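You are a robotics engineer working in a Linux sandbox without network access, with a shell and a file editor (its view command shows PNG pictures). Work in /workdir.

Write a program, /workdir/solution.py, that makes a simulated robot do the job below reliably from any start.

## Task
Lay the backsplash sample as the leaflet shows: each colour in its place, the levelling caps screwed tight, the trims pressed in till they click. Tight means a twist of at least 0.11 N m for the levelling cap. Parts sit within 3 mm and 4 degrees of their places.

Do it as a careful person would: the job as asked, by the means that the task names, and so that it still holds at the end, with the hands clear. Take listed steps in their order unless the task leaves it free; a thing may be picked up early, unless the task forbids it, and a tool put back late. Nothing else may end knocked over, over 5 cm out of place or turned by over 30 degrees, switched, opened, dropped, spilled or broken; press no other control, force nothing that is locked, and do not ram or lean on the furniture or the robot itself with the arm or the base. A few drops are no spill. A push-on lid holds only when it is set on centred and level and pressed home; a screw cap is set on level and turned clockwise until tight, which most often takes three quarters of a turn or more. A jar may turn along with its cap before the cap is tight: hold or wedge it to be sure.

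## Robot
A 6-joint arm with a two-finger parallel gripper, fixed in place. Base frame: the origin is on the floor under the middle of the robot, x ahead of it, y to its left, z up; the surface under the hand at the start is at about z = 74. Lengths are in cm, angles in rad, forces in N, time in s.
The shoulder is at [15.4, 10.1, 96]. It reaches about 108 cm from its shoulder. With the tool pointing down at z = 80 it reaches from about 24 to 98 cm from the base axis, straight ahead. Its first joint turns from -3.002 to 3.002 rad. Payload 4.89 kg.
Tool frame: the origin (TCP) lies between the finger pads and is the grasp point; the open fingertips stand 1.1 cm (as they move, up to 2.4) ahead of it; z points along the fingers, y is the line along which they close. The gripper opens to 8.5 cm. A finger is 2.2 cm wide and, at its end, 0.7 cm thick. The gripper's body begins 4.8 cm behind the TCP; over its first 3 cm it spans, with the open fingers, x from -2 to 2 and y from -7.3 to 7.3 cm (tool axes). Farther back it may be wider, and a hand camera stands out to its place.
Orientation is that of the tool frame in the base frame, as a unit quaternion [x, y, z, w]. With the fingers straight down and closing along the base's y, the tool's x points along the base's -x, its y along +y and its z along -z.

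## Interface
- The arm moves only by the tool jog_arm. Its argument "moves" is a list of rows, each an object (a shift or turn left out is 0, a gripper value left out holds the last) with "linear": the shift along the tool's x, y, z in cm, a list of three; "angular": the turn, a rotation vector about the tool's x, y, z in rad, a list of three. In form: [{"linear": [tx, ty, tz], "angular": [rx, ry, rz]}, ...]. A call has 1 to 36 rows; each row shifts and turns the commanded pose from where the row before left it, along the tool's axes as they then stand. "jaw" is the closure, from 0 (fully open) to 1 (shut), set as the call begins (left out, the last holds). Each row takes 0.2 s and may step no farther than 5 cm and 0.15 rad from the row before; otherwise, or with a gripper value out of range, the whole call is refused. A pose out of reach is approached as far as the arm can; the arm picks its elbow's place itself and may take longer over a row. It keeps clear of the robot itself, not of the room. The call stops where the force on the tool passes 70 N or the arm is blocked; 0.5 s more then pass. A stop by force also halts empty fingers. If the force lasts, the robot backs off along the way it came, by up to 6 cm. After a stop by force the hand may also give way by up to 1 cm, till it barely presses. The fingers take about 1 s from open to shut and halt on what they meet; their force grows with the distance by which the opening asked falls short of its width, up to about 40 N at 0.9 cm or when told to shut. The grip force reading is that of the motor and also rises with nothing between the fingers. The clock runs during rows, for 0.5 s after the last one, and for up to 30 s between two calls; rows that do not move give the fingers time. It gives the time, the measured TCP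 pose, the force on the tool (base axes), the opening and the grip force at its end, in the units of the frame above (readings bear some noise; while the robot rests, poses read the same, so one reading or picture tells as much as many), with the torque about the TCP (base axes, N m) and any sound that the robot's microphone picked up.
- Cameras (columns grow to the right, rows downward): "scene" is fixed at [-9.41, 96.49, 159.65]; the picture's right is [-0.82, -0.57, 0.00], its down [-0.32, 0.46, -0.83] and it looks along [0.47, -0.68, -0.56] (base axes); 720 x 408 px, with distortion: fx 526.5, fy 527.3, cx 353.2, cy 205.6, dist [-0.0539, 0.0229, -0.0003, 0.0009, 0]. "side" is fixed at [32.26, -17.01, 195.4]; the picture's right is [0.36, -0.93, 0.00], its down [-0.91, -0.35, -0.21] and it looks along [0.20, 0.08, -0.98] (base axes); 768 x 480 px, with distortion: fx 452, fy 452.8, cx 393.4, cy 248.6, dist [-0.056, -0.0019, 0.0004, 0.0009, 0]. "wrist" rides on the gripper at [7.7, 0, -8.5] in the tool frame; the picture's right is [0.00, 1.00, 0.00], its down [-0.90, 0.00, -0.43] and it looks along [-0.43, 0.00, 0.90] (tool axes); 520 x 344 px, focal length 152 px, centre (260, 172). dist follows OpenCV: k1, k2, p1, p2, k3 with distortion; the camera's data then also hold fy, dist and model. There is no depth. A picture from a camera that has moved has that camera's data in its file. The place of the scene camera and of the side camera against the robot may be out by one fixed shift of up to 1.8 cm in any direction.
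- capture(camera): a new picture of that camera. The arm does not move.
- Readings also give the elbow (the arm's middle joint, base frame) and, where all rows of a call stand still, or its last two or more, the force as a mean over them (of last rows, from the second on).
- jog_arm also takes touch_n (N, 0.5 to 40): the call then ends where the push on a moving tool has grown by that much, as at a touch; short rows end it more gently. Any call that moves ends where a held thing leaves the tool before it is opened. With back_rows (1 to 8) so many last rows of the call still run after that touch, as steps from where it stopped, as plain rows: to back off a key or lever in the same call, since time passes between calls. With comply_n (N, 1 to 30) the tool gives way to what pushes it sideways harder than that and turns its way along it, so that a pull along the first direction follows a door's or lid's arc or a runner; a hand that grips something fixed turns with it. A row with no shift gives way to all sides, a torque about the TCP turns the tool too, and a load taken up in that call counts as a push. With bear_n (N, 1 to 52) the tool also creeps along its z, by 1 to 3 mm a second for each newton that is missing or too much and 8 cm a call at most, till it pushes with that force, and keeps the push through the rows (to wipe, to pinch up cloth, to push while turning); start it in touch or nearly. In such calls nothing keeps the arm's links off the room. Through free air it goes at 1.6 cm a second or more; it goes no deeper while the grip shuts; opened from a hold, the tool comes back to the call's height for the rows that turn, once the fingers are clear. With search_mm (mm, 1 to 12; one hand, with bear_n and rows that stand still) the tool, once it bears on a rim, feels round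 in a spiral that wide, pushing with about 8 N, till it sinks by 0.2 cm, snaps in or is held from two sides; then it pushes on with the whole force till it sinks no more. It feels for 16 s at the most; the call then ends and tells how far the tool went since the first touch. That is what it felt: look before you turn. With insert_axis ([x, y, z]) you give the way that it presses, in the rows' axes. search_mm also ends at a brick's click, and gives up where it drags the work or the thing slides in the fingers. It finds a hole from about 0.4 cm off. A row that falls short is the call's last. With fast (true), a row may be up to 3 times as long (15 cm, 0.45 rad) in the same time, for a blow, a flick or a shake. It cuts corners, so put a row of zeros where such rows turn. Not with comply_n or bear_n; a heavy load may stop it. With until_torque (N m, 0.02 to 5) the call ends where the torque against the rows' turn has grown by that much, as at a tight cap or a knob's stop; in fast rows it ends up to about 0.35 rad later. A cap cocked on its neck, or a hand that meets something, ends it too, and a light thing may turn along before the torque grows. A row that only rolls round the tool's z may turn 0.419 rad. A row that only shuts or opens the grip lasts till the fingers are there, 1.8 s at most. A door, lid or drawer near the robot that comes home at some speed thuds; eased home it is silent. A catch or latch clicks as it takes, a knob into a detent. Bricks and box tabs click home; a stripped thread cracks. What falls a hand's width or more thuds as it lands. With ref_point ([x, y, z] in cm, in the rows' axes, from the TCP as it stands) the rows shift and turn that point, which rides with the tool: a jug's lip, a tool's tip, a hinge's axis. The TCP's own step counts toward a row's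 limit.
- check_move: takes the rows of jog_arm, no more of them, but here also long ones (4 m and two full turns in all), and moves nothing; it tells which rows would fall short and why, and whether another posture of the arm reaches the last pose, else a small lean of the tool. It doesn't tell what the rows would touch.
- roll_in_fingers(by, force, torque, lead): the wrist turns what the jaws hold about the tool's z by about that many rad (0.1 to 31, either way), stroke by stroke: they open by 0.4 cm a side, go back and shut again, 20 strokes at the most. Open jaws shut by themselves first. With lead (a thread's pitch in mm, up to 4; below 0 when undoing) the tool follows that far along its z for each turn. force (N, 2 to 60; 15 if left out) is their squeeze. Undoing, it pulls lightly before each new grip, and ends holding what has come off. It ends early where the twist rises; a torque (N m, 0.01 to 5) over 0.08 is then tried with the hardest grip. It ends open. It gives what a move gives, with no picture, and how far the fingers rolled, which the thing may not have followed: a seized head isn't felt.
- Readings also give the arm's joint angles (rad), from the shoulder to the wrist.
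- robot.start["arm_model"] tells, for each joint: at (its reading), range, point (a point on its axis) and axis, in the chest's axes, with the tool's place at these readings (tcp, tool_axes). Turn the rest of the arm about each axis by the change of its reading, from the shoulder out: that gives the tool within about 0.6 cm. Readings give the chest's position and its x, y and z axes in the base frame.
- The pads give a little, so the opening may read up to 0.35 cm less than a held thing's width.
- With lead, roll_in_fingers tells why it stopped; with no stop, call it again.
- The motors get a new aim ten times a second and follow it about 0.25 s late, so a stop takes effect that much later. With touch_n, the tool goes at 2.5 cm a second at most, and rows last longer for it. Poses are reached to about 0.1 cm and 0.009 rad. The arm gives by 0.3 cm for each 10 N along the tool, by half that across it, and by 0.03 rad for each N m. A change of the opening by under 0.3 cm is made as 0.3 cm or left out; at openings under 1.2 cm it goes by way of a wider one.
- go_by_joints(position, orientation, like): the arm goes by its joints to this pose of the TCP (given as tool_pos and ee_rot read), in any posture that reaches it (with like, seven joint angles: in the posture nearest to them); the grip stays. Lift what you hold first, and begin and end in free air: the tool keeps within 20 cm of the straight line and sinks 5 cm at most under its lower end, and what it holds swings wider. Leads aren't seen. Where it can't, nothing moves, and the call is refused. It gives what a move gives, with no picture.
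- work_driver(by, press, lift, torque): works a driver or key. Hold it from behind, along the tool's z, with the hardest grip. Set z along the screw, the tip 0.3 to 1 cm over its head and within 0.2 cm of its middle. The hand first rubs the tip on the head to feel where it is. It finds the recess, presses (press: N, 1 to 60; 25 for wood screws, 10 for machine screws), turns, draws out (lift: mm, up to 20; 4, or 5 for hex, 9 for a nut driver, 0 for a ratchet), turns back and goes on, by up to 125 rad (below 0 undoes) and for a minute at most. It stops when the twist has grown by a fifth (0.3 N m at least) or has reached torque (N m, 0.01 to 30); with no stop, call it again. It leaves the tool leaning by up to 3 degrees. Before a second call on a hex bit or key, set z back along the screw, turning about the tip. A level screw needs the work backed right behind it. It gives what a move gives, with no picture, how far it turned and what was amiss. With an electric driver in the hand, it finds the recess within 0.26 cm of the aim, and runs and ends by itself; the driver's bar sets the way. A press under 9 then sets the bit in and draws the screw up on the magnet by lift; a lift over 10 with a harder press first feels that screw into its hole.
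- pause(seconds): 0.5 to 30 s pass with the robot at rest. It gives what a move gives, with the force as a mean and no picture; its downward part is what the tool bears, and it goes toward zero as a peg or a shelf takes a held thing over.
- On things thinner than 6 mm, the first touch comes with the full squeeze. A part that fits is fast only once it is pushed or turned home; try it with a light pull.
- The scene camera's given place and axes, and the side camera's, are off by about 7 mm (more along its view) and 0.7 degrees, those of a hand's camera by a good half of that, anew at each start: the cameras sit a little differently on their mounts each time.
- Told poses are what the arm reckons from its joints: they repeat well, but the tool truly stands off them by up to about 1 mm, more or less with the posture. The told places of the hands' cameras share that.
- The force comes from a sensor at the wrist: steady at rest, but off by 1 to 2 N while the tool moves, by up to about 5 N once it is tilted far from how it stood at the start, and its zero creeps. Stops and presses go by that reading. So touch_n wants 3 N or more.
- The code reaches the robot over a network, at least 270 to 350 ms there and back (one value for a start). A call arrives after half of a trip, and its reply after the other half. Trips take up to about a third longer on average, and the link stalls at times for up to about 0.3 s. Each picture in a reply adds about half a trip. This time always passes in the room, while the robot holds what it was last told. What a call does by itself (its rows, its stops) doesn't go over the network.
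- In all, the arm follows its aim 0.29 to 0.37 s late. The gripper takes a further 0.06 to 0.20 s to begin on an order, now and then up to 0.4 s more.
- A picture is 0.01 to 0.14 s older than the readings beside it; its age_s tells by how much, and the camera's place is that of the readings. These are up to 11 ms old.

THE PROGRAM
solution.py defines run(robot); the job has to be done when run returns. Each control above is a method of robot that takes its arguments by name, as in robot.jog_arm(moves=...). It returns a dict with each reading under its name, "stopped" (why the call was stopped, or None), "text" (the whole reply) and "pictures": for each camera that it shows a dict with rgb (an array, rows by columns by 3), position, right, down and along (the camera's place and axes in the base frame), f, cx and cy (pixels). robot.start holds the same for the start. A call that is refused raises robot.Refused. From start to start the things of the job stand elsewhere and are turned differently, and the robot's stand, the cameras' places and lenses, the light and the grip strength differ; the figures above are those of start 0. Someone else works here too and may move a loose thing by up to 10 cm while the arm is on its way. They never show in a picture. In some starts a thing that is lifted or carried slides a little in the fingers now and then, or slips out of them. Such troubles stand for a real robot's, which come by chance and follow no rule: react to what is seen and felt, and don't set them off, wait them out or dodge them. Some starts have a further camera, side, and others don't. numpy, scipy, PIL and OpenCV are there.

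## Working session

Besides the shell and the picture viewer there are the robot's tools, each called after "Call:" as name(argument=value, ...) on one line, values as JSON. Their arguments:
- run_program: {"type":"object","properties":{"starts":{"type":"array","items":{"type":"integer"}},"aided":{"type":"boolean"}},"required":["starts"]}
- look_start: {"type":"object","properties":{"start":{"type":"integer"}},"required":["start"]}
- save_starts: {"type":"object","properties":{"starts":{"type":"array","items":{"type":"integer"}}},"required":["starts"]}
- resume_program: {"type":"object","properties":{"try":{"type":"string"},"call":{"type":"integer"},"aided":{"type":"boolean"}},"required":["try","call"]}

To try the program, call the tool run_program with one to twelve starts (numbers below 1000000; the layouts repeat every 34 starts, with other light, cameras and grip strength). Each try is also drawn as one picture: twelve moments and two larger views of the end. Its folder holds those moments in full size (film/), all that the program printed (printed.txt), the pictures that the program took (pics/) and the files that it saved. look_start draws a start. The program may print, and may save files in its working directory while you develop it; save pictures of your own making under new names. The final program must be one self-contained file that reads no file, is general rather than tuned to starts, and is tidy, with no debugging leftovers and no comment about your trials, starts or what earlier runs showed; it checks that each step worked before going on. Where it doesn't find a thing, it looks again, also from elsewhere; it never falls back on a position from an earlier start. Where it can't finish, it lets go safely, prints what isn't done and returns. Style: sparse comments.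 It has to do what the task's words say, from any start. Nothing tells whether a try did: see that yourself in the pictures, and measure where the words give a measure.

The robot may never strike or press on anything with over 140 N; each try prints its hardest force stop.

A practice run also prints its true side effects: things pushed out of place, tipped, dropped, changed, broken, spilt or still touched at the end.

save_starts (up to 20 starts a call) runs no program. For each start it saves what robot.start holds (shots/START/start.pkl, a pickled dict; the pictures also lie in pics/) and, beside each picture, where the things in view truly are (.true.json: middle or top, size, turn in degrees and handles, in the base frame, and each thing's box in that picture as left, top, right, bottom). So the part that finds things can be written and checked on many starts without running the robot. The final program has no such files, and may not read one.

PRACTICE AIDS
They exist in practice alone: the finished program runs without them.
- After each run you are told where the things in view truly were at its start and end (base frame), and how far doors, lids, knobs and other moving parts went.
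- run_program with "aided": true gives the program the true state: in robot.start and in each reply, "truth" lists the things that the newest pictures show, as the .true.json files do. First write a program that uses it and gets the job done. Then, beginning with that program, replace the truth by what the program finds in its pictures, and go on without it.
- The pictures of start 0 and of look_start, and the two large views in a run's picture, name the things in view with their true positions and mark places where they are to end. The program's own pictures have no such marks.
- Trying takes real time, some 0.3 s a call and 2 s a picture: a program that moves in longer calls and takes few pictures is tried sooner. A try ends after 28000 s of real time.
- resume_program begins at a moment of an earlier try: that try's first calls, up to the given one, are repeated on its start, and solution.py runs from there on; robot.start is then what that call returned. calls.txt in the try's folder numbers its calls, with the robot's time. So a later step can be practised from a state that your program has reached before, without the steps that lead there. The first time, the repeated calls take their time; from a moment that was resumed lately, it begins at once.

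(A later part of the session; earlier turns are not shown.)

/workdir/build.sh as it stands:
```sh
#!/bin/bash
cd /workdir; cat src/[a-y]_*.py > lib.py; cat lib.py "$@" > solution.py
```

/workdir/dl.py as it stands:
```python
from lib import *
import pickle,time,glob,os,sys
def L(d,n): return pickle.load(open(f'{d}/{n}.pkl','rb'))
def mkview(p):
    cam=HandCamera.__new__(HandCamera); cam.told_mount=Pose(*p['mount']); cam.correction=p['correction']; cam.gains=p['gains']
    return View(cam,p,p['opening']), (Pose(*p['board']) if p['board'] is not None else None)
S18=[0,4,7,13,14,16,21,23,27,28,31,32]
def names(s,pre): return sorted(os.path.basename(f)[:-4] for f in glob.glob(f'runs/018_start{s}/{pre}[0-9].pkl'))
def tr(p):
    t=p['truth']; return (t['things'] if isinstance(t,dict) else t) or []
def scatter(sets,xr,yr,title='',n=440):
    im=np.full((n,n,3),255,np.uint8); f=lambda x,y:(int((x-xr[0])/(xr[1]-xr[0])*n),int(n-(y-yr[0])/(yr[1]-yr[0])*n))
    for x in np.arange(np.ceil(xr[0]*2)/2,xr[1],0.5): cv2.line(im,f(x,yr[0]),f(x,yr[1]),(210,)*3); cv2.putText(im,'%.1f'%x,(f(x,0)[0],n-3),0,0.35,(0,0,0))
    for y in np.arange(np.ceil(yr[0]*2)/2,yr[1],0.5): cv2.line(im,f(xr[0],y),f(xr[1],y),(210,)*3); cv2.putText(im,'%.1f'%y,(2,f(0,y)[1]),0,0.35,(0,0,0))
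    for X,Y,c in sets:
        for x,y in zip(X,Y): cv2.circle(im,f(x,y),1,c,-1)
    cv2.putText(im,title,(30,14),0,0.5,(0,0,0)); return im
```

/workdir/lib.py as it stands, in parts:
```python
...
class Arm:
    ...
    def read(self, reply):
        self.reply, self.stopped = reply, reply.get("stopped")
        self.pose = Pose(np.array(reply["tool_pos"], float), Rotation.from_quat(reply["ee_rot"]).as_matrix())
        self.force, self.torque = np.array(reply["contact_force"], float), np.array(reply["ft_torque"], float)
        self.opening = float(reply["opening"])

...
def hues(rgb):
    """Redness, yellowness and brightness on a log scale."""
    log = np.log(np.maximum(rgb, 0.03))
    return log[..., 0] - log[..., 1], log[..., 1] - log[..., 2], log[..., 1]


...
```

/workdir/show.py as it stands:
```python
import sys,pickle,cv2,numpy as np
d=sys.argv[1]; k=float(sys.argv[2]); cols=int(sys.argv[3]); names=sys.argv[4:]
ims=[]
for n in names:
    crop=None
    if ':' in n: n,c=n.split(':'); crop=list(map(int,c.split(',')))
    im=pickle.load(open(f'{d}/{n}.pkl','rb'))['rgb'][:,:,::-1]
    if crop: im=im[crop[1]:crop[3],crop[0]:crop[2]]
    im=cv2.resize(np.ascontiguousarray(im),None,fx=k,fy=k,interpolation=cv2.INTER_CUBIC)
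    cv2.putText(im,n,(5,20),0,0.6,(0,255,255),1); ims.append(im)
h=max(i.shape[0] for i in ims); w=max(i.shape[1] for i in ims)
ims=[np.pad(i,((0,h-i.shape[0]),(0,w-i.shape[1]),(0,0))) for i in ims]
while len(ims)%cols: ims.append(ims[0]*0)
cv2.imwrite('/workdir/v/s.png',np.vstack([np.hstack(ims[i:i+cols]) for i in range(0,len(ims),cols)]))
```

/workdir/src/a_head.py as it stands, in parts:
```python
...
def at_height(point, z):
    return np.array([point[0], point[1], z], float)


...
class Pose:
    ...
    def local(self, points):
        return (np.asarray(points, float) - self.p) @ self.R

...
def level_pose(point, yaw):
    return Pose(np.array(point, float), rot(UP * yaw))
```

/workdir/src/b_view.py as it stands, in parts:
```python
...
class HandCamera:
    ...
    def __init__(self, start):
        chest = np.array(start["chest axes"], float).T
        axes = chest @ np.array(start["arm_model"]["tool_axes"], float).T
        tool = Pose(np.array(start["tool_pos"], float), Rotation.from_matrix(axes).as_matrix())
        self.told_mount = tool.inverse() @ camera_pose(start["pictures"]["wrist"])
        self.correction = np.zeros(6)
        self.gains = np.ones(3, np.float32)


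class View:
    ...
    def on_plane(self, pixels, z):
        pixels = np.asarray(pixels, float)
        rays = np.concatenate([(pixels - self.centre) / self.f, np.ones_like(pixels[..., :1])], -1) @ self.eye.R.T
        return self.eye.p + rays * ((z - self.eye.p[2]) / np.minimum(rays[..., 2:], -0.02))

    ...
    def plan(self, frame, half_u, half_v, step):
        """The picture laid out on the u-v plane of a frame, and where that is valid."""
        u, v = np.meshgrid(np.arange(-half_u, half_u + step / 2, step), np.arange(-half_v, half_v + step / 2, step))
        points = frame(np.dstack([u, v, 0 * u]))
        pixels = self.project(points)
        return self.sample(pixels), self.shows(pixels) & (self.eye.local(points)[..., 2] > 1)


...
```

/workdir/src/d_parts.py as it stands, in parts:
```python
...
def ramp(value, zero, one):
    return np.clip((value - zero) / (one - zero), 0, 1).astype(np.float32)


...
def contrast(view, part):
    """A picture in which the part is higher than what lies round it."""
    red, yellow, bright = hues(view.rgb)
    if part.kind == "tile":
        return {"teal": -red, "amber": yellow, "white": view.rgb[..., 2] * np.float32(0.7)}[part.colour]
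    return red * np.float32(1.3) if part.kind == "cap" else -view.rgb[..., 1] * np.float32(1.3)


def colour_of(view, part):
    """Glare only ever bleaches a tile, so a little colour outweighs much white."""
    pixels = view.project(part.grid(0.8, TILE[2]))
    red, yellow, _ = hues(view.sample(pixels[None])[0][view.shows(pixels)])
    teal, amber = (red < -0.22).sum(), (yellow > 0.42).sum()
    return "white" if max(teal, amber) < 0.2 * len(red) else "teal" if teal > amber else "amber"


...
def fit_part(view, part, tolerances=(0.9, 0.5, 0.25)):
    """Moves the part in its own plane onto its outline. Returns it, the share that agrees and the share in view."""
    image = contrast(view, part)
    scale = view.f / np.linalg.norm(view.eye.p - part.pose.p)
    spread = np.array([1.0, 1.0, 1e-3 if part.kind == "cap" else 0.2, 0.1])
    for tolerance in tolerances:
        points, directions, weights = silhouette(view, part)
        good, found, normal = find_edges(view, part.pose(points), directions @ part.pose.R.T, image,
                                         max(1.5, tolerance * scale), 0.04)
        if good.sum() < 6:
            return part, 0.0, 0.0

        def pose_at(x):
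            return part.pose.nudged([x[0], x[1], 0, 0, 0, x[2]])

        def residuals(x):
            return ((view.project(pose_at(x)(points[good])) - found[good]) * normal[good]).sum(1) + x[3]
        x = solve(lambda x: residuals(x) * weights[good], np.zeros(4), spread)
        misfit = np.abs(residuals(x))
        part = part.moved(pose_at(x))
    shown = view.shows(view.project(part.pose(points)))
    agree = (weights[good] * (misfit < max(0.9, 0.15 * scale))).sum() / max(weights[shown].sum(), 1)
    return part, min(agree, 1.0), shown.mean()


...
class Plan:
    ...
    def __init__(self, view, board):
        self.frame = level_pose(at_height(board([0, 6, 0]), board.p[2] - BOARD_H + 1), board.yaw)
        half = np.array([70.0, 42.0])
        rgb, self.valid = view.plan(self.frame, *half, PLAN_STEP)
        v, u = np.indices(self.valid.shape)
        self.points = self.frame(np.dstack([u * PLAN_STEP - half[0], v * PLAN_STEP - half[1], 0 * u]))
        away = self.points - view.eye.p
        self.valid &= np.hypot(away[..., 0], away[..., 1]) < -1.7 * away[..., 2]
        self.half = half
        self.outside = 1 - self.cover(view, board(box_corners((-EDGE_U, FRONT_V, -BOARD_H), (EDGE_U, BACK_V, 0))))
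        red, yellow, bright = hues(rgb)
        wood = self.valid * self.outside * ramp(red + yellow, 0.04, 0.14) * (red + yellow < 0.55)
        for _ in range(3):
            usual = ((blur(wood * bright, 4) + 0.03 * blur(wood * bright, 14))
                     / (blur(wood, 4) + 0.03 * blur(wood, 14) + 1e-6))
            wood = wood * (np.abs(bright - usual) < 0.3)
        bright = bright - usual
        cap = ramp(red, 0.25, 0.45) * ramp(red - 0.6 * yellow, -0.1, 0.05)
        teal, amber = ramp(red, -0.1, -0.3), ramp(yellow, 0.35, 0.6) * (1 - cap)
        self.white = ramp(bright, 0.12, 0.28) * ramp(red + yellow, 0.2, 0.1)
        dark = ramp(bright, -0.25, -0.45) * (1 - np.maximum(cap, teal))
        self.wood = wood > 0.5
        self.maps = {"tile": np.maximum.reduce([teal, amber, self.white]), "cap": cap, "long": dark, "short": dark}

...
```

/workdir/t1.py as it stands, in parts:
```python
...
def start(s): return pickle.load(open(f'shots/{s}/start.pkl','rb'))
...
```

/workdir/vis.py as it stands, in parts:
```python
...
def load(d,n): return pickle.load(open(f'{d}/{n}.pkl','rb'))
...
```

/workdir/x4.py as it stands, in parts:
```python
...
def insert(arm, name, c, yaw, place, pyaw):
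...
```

View /workdir/v/s.png

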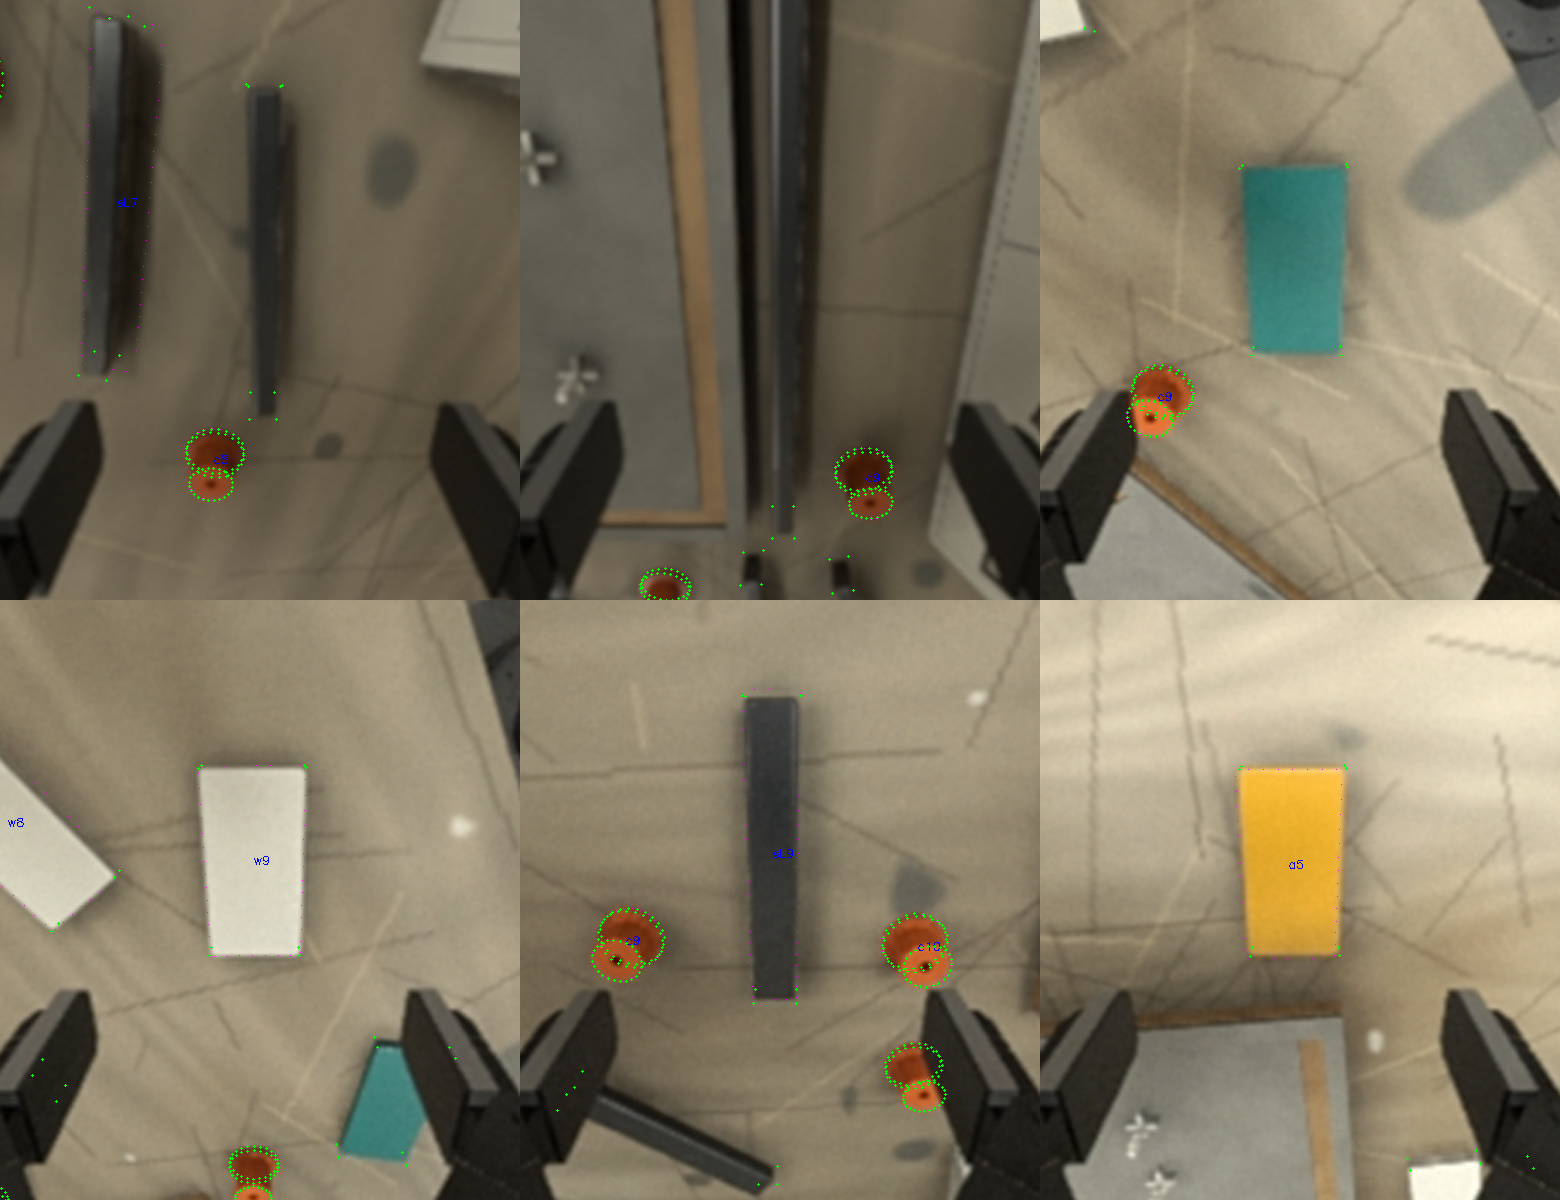

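```bash
cd /workdir && cat > m5.py <<'E'
from m3 import *
np.set_printoptions(linewidth=200,precision=2,suppress=True)
for s,n,r,c0 in ((4,'h4',150,236),(4,'h6',150,236),(0,'h3',140,254),(0,'h5',140,250),(4,'h1',140,246)):
    p=L(f'runs/018_start{s}',n); v,b=mkview(p); a=v.rgb[r-2:r+3,c0:c0+22].mean(0); red,yel,br=hues(a)
    print(s,n); print(' Y',a@[.3,.59,.11]); print(' red',red); print(' yel',yel)
E
python3 m5.py
```

```text
4 h4
 Y [0.81 0.76 0.72 0.69 0.67 0.66 0.63 0.62 0.62 0.62 0.62 0.63 0.63 0.62 0.62 0.63 0.62 0.63 0.64 0.64 0.64 0.65]
 red [ 0.09  0.08  0.08  0.08  0.03 -0.11 -0.38 -0.64 -0.79 -0.82 -0.82 -0.82 -0.83 -0.82 -0.81 -0.81 -0.83 -0.84 -0.81 -0.79 -0.81 -0.79]
 yel [ 0.12  0.12  0.12  0.12  0.1   0.05  0.01 -0.   -0.02 -0.01 -0.01 -0.02 -0.01 -0.03 -0.03 -0.04 -0.02 -0.03 -0.02 -0.03 -0.02 -0.02]
4 h6
 Y [0.75 0.69 0.63 0.62 0.71 0.86 0.89 0.9  0.89 0.89 0.91 0.9  0.91 0.9  0.9  0.9  0.91 0.91 0.92 0.92 0.91 0.91]
 red [0.06 0.07 0.08 0.13 0.19 0.23 0.26 0.27 0.29 0.29 0.28 0.28 0.28 0.28 0.28 0.28 0.29 0.28 0.28 0.28 0.29 0.29]
 yel [0.09 0.1  0.12 0.2  0.4  0.62 0.96 1.21 1.28 1.32 1.28 1.3  1.3  1.33 1.34 1.32 1.3  1.3  1.28 1.27 1.3  1.33]
0 h3
 Y [0.86 0.8  0.66 0.55 0.47 0.41 0.41 0.42 0.42 0.44 0.45 0.47 0.52 0.49 0.46 0.48 0.5  0.58 0.71 0.82 0.89 0.93]
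 red [ 0.04  0.04  0.02 -0.   -0.02 -0.01 -0.02 -0.02 -0.02 -0.02 -0.    0.02  0.04  0.06  0.07  0.07  0.08  0.08  0.07  0.06  0.06  0.05]
 yel [ 0.06  0.04  0.03  0.   -0.04 -0.07 -0.08 -0.09 -0.08 -0.06 -0.04  0.01  0.04  0.1   0.14  0.15  0.15  0.13  0.11  0.1   0.09  0.1 ]
0 h5
 Y [0.2  0.33 0.53 0.67 0.72 0.7  0.63 0.61 0.65 0.55 0.42 0.39 0.39 0.39 0.38 0.36 0.35 0.35 0.32 0.31 0.32 0.34]
 red [ 0.1   0.08  0.06  0.06  0.06  0.06  0.04  0.01 -0.02 -0.02 -0.02 -0.02 -0.03 -0.02 -0.02 -0.02  0.01  0.05  0.09  0.1   0.12  0.13]
 yel [ 0.16  0.11  0.08  0.06  0.07  0.06  0.05  0.01 -0.04 -0.06 -0.07 -0.08 -0.07 -0.08 -0.06 -0.02  0.03  0.09  0.16  0.21  0.21  0.21]
4 h1
 Y [0.76 0.75 0.7  0.48 0.39 0.36 0.35 0.35 0.36 0.36 0.34 0.33 0.34 0.32 0.34 0.35 0.36 0.39 0.44 0.52 0.7  0.75]
 red [ 0.07  0.06  0.05  0.04  0.   -0.02 -0.01 -0.04 -0.04 -0.04 -0.05 -0.05 -0.05 -0.05 -0.02 -0.03 -0.03 -0.01  0.01  0.03  0.04  0.05]
 yel [ 0.11  0.09  0.07  0.05  0.   -0.04 -0.08 -0.08 -0.08 -0.08 -0.09 -0.07 -0.08 -0.09 -0.11 -0.09 -0.09 -0.07 -0.01  0.03  0.05  0.07]
```

```bash
cd /workdir && python3 - <<'E'
s=open('src/d_parts.py').read()
a=s.index('    red, yellow, bright = hues(view.rgb)\n    if part.kind'); b=s.index('def colour_of')
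s=s[:a]+'''    r, g, b = np.moveaxis(view.rgb, -1, 0)
    if part.kind == "tile":
        return {"teal": 1.5 * (g - r), "amber": 0.8 * (r - b), "white": 0.4 * (g + b)}[part.colour]
    if part.kind == "cap":
        return 1.2 * (r - g)
    return -0.7 * g - 1.2 * (r - b) / (g + 0.1)


'''+s[b:]
s=s.replace("0.2, 0.1])\n    for tolerance","0.2, 0.4])\n    for tolerance")
s=s.replace("dark = ramp(bright, -0.25, -0.45) * (1 - np.maximum(cap, teal))","dark = ramp(bright, -0.15, -0.35) * ramp(red + yellow, 0.2, 0.08) * (1 - teal)")
open('src/d_parts.py','w').write(s)
E
./build.sh; python3 m3.py | grep -v '^[0-9]'
```

```text
   FP [('s7', 'long', '', [71.0, 4.0], np.float64(0.7)), ('h4', 'short', '', [9.0, 14.0], np.float64(0.9))] MISS []
   FP [('s1', 'short', '', [-12.0, 14.0], np.float64(0.89)), ('s2', 'short', '', [7.0, 15.0], np.float64(0.97)), ('h3', 'short', '', [6.0, 15.0], np.float64(0.89))] MISS []
   FP [('s7', 'short', '', [69.0, 18.0], np.float64(0.61)), ('h0', 'short', '', [36.0, 22.0], np.float64(0.91)), ('h2', 'short', '', [16.0, 22.0], np.float64(0.55)), ('h5', 'long', '', [-3.0, 16.0], np.float64(0.82))] MISS [('h5', 'long', 0)]
   FP [('s0', 'short', '', [6.0, 15.0], np.float64(0.96)), ('s2', 'short', '', [7.0, 15.0], np.float64(0.93)), ('h2', 'short', '', [8.0, 24.0], np.float64(0.58)), ('h4', 'short', '', [-11.0, 16.0], np.float64(0.77))] MISS [('h4', 'long', 0)]
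   FP [('s7', 'short', '', [70.0, -2.0], np.float64(0.74)), ('h5', 'short', '', [-12.0, 18.0], np.float64(0.74)), ('h5', 'short', '', [3.0, 18.0], np.float64(0.59))] MISS [('h0', 'short', 9), ('h5', 'long', 0)]
   FP [('s2', 'short', '', [36.0, 29.0], np.float64(0.71)), ('s6', 'short', '', [38.0, 28.0], np.float64(0.64)), ('s7', 'long', '', [71.0, 8.0], np.float64(0.7)), ('s7', 'short', '', [9.0, 16.0], np.float64(0.93))] MISS []
   FP [('s2', 'short', '', [18.0, 21.0], np.float64(0.85)), ('s7', 'long', '', [70.0, 11.0], np.float64(0.74)), ('h4', 'short', '', [-1.0, 21.0], np.float64(0.72)), ('h5', 'short', '', [-0.0, 21.0], np.float64(0.94))] MISS [('h2', 'short', 7), ('h4', 'long', 0)]
   FP [('s0', 'short', '', [12.0, 16.0], np.float64(0.95)), ('s1', 'long', '', [66.0, -8.0], np.float64(0.8)), ('s1', 'short', '', [12.0, 16.0], np.float64(1.0)), ('s2', 'short', '', [13.0, 15.0], np.float64(0.87)), ('s5', 'tile', 'white', [-16.0, 45.0], np.float64(0.55)), ('s7', 'short', '', [70.0, 16.0], np.float64(0.57))] MISS []
   FP [('s7', 'long', '', [70.0, 11.0], np.float64(0.73)), ('s7', 'short', '', [8.0, 15.0], np.float64(0.94)), ('h5', 'long', '', [-5.0, 15.0], np.float64(0.8))] MISS [('h5', 'long', 0)]
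   FP [('s1', 'short', '', [66.0, -12.0], np.float64(0.68))] MISS []
   FP [('s2', 'short', '', [19.0, 16.0], np.float64(0.55)), ('s2', 'short', '', [0.0, 14.0], np.float64(0.88)), ('h4', 'short', '', [19.0, 17.0], np.float64(0.84)), ('h5', 'long', '', [14.0, 16.0], np.float64(0.78))] MISS [('h4', 'long', 7), ('h5', 'long', 0)]
   FP [('s0', 'short', '', [15.0, 14.0], np.float64(0.92)), ('s7', 'short', '', [70.0, 20.0], np.float64(0.57)), ('h3', 'short', '', [14.0, 15.0], np.float64(0.85)), ('h5', 'short', '', [8.0, 29.0], np.float64(0.64))] MISS []
('cap', 'h') 78 rms [0.08 0.06 0.  ] max [0.2  0.13 0.  ] wrong lying 0 agree [0.95 1.  ]
('cap', 'hover') 24 rms [0.06 0.06 0.  ] max [0.16 0.12 0.  ] wrong lying 0 agree [1. 1.]
('cap', 's') 189 rms [0.12 0.13 0.  ] max [0.43 0.44 0.  ] wrong lying 0 agree [1. 1.]
('long', 'h') 1 rms [0.62 0.1  0.69] max [0.62 0.1  0.69] wrong lying 0 agree [0.9 0.9]
('long', 'hover') 6 rms [0.84 0.1  0.28] max [1.84 0.22 0.43] wrong lying 0 agree [0.79 0.93]
('long', 's') 33 rms [0.44 0.25 0.29] max [1.47 0.62 0.73] wrong lying 5 agree [0.82 0.92]
('short', 'h') 27 rms [0.51 0.38 0.41] max [1.15 1.12 1.47] wrong lying 11 agree [0.6  0.84]
('short', 'hover') 21 rms [0.16 0.06 0.31] max [0.38 0.15 0.57] wrong lying 0 agree [0.88 0.96]
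('short', 's') 101 rms [0.34 0.26 0.77] max [1.32 1.1  5.58] wrong lying 15 agree [0.74 0.96]
('tile', 'h') 136 rms [0.23 0.1  0.61] max [0.85 0.4  4.31] wrong lying 0 agree [0.67 0.89]
('tile', 'hover') 48 rms [0.05 0.07 0.32] max [0.14 0.19 0.71] wrong lying 0 agree [0.93 0.99]
('tile', 's') 432 rms [0.21 0.13 0.44] max [1.06 0.61 2.21] wrong lying 0 agree [0.73 0.99]
```

```bash
cd /workdir && cat > m6.py <<'E'
from m3 import *
ims=[]
for s in S18:
    acc=0;cnt=0;row=[]
    for n in names(s,'s')+names(s,'c'):
        p=L(f'runs/018_start{s}',n)
        if n[0]=='c': q=L(f'runs/018_start{s}','s0'); p.update({k:q[k] for k in('correction','gains','board')})
        v,b=mkview(p); fr=level_pose(at_height(b([0,25,0]),74),b.yaw)
        rgb,ok=v.plan(fr,50,25,0.25); red,yel,br=hues(rgb); acc=acc+ok*ramp(red+yel,0.04,0.14); cnt=cnt+ok
    im=(255*acc/np.maximum(cnt,1)).astype(np.uint8)[::-1].copy(); cv2.putText(im,str(s),(3,14),0,0.5,255); ims.append(im)
cv2.imwrite('v/a.png',np.vstack([np.hstack(ims[i:i+3]) for i in range(0,len(ims),3)]))
E
python3 m6.py; python3 show.py runs/018_start4 1.5 2 s5 s6 s7 s8
```

```text
(no output)
```

View /workdir/v/a.png

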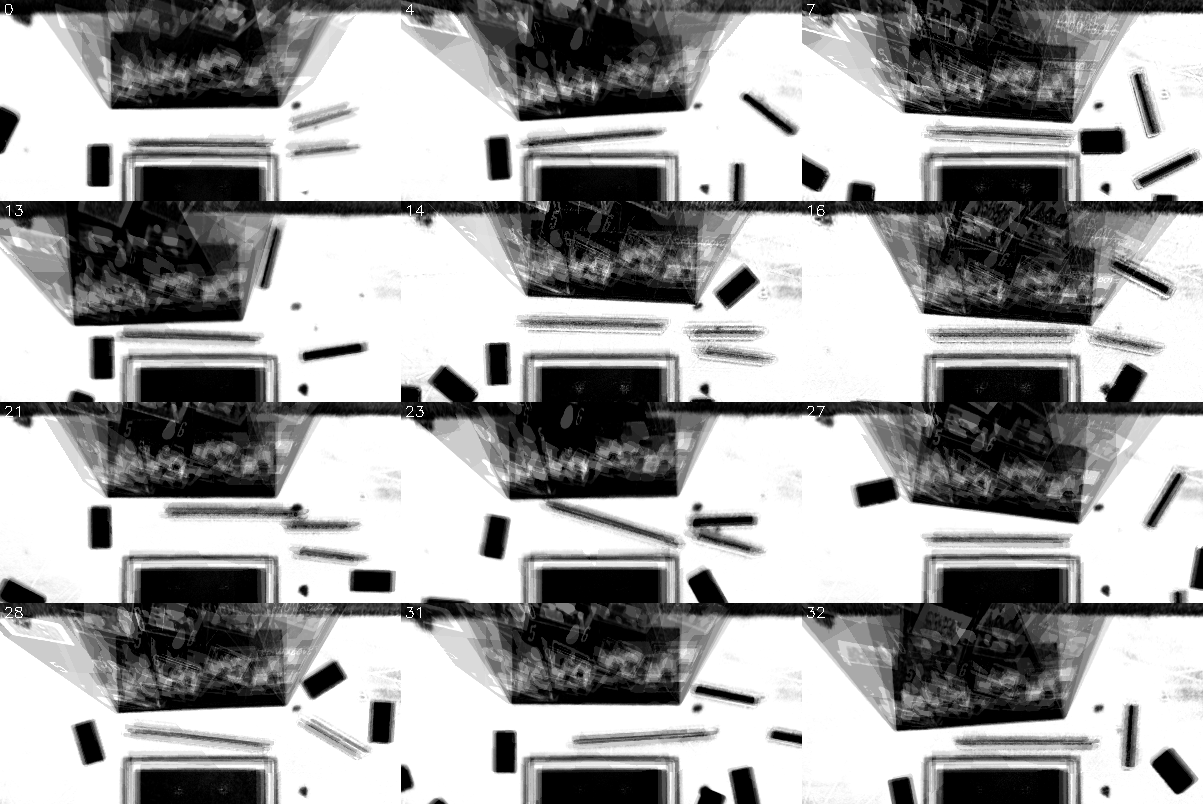

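View /workdir/v/s.png

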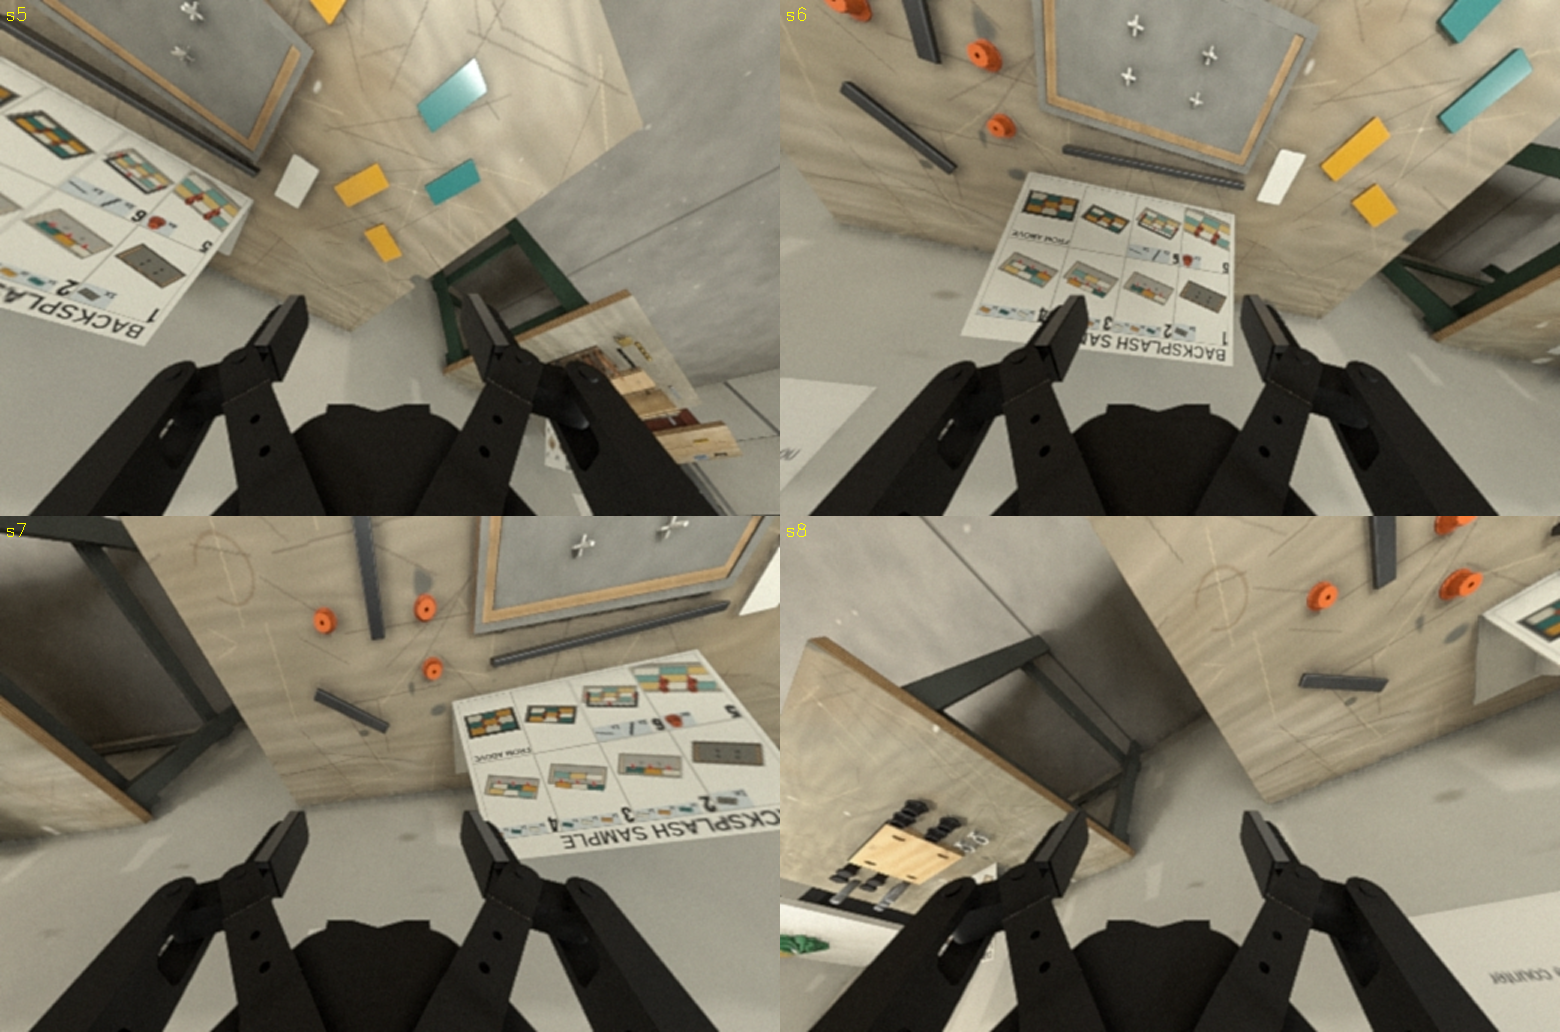

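```bash
cd /workdir && cat > m7.py <<'E'
from m3 import *
v,b=mkview(L('runs/018_start4','s6'))
px=np.array([[251,172],[455,214],[181,335],[452,366]])/1.5
print(b.local(v.on_plane(px[:2],74.3)).round(1))
for z in (90,95,98,100,101,102,104): q=b.local(v.on_plane(px[2:],z)); print(z,q.round(1).tolist(),np.linalg.norm(q[0]-q[1]).round(1))
E
python3 m7.py; python3 - <<'E'
import sys; sys.path.insert(0,'/workdir')
import pickle
s=pickle.load(open('/workdir/shots/4/start.pkl','rb'))
for j in s['arm_model']['joints'] if 'joints' in s['arm_model'] else s['arm_model'].items(): print(j)
print({k:v for k,v in s['arm_model'].items() if k!='joints'})
import numpy as np
for k in range(34):
    s=pickle.load(open(f'/workdir/shots/{k}/start.pkl','rb')); j=s['arm_model']['joints']
    print(k,np.round(s['chest position'],1),np.round(j[0]['point'],1),s['tool_pos'],s['joint angles'] if k<3 else '') if k%5==0 else None
E
```

```text
[[ 21.1  22.5  -1.7]
 [-20.8  19.6  -1.7]]
90 [[32.1, 58.2, 14.0], [-33.4, 54.2, 14.0]] 65.6
95 [[26.4, 48.2, 19.0], [-27.7, 44.9, 19.0]] 54.2
98 [[23.0, 42.2, 22.0], [-24.3, 39.3, 22.0]] 47.4
100 [[20.8, 38.2, 24.0], [-22.0, 35.5, 24.0]] 42.9
101 [[19.6, 36.2, 25.0], [-20.9, 33.7, 25.0]] 40.6
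102 [[18.5, 34.2, 26.0], [-19.7, 31.8, 26.0]] 38.3
104 [[16.2, 30.2, 28.0], [-17.5, 28.1, 28.0]] 33.8
('at', [-0.2344, 0.15307, 0.0, 1.59663, 1.75004, 1.5708, -0.23353])
('range', [[-2.96706, 2.96706], [-1.65806, 1.95477], [0.0, 0.0], [0.03491, 2.86234], [-1.15192, 4.76475], [-2.96706, 2.96706], [-3.05433, 3.05433]])
('point', [[6.0, 0.0, 0.0], [9.2, 13.42, 0.0], [9.2, 13.42, 0.0], [12.47, -0.82, 42.0], [49.99, -9.78, 35.03], [52.93, 2.57, 35.03], [62.66, 0.25, 25.03]])
('axis', [[0.0, 0.0, 1.0], [0.2322, 0.9727, 0.0], [0.0, 0.0, 0.0], [0.2322, 0.9727, 0.0], [-0.2322, -0.9727, 0.0], [-0.9727, 0.2322, -0.0003], [0.0003, -0.0002, -1.0]])
('slides', [False, False, False, False, False, False, False])
('tcp', [62.67, 0.25, 10.83])
('tool_axes', [[-1.0, 0.0008, -0.0003], [0.0008, 1.0, -0.0002], [0.0003, -0.0002, -1.0]])
{'at': [-0.2344, 0.15307, 0.0, 1.59663, 1.75004, 1.5708, -0.23353], 'range': [[-2.96706, 2.96706], [-1.65806, 1.95477], [0.0, 0.0], [0.03491, 2.86234], [-1.15192, 4.76475], [-2.96706, 2.96706], [-3.05433, 3.05433]], 'point': [[6.0, 0.0, 0.0], [9.2, 13.42, 0.0], [9.2, 13.42, 0.0], [12.47, -0.82, 42.0], [49.99, -9.78, 35.03], [52.93, 2.57, 35.03], [62.66, 0.25, 25.03]], 'axis': [[0.0, 0.0, 1.0], [0.2322, 0.9727, 0.0], [0.0, 0.0, 0.0], [0.2322, 0.9727, 0.0], [-0.2322, -0.9727, 0.0], [-0.9727, 0.2322, -0.0003], [0.0003, -0.0002, -1.0]], 'slides': [False, False, False, False, False, False, False], 'tcp': [62.67, 0.25, 10.83], 'tool_axes': [[-1.0, 0.0008, -0.0003], [0.0008, 1.0, -0.0002], [0.0003, -0.0002, -1.0]]}Traceback (most recent call last):
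  File "<stdin>", line 8, in <module>
KeyError: 'joints'
```

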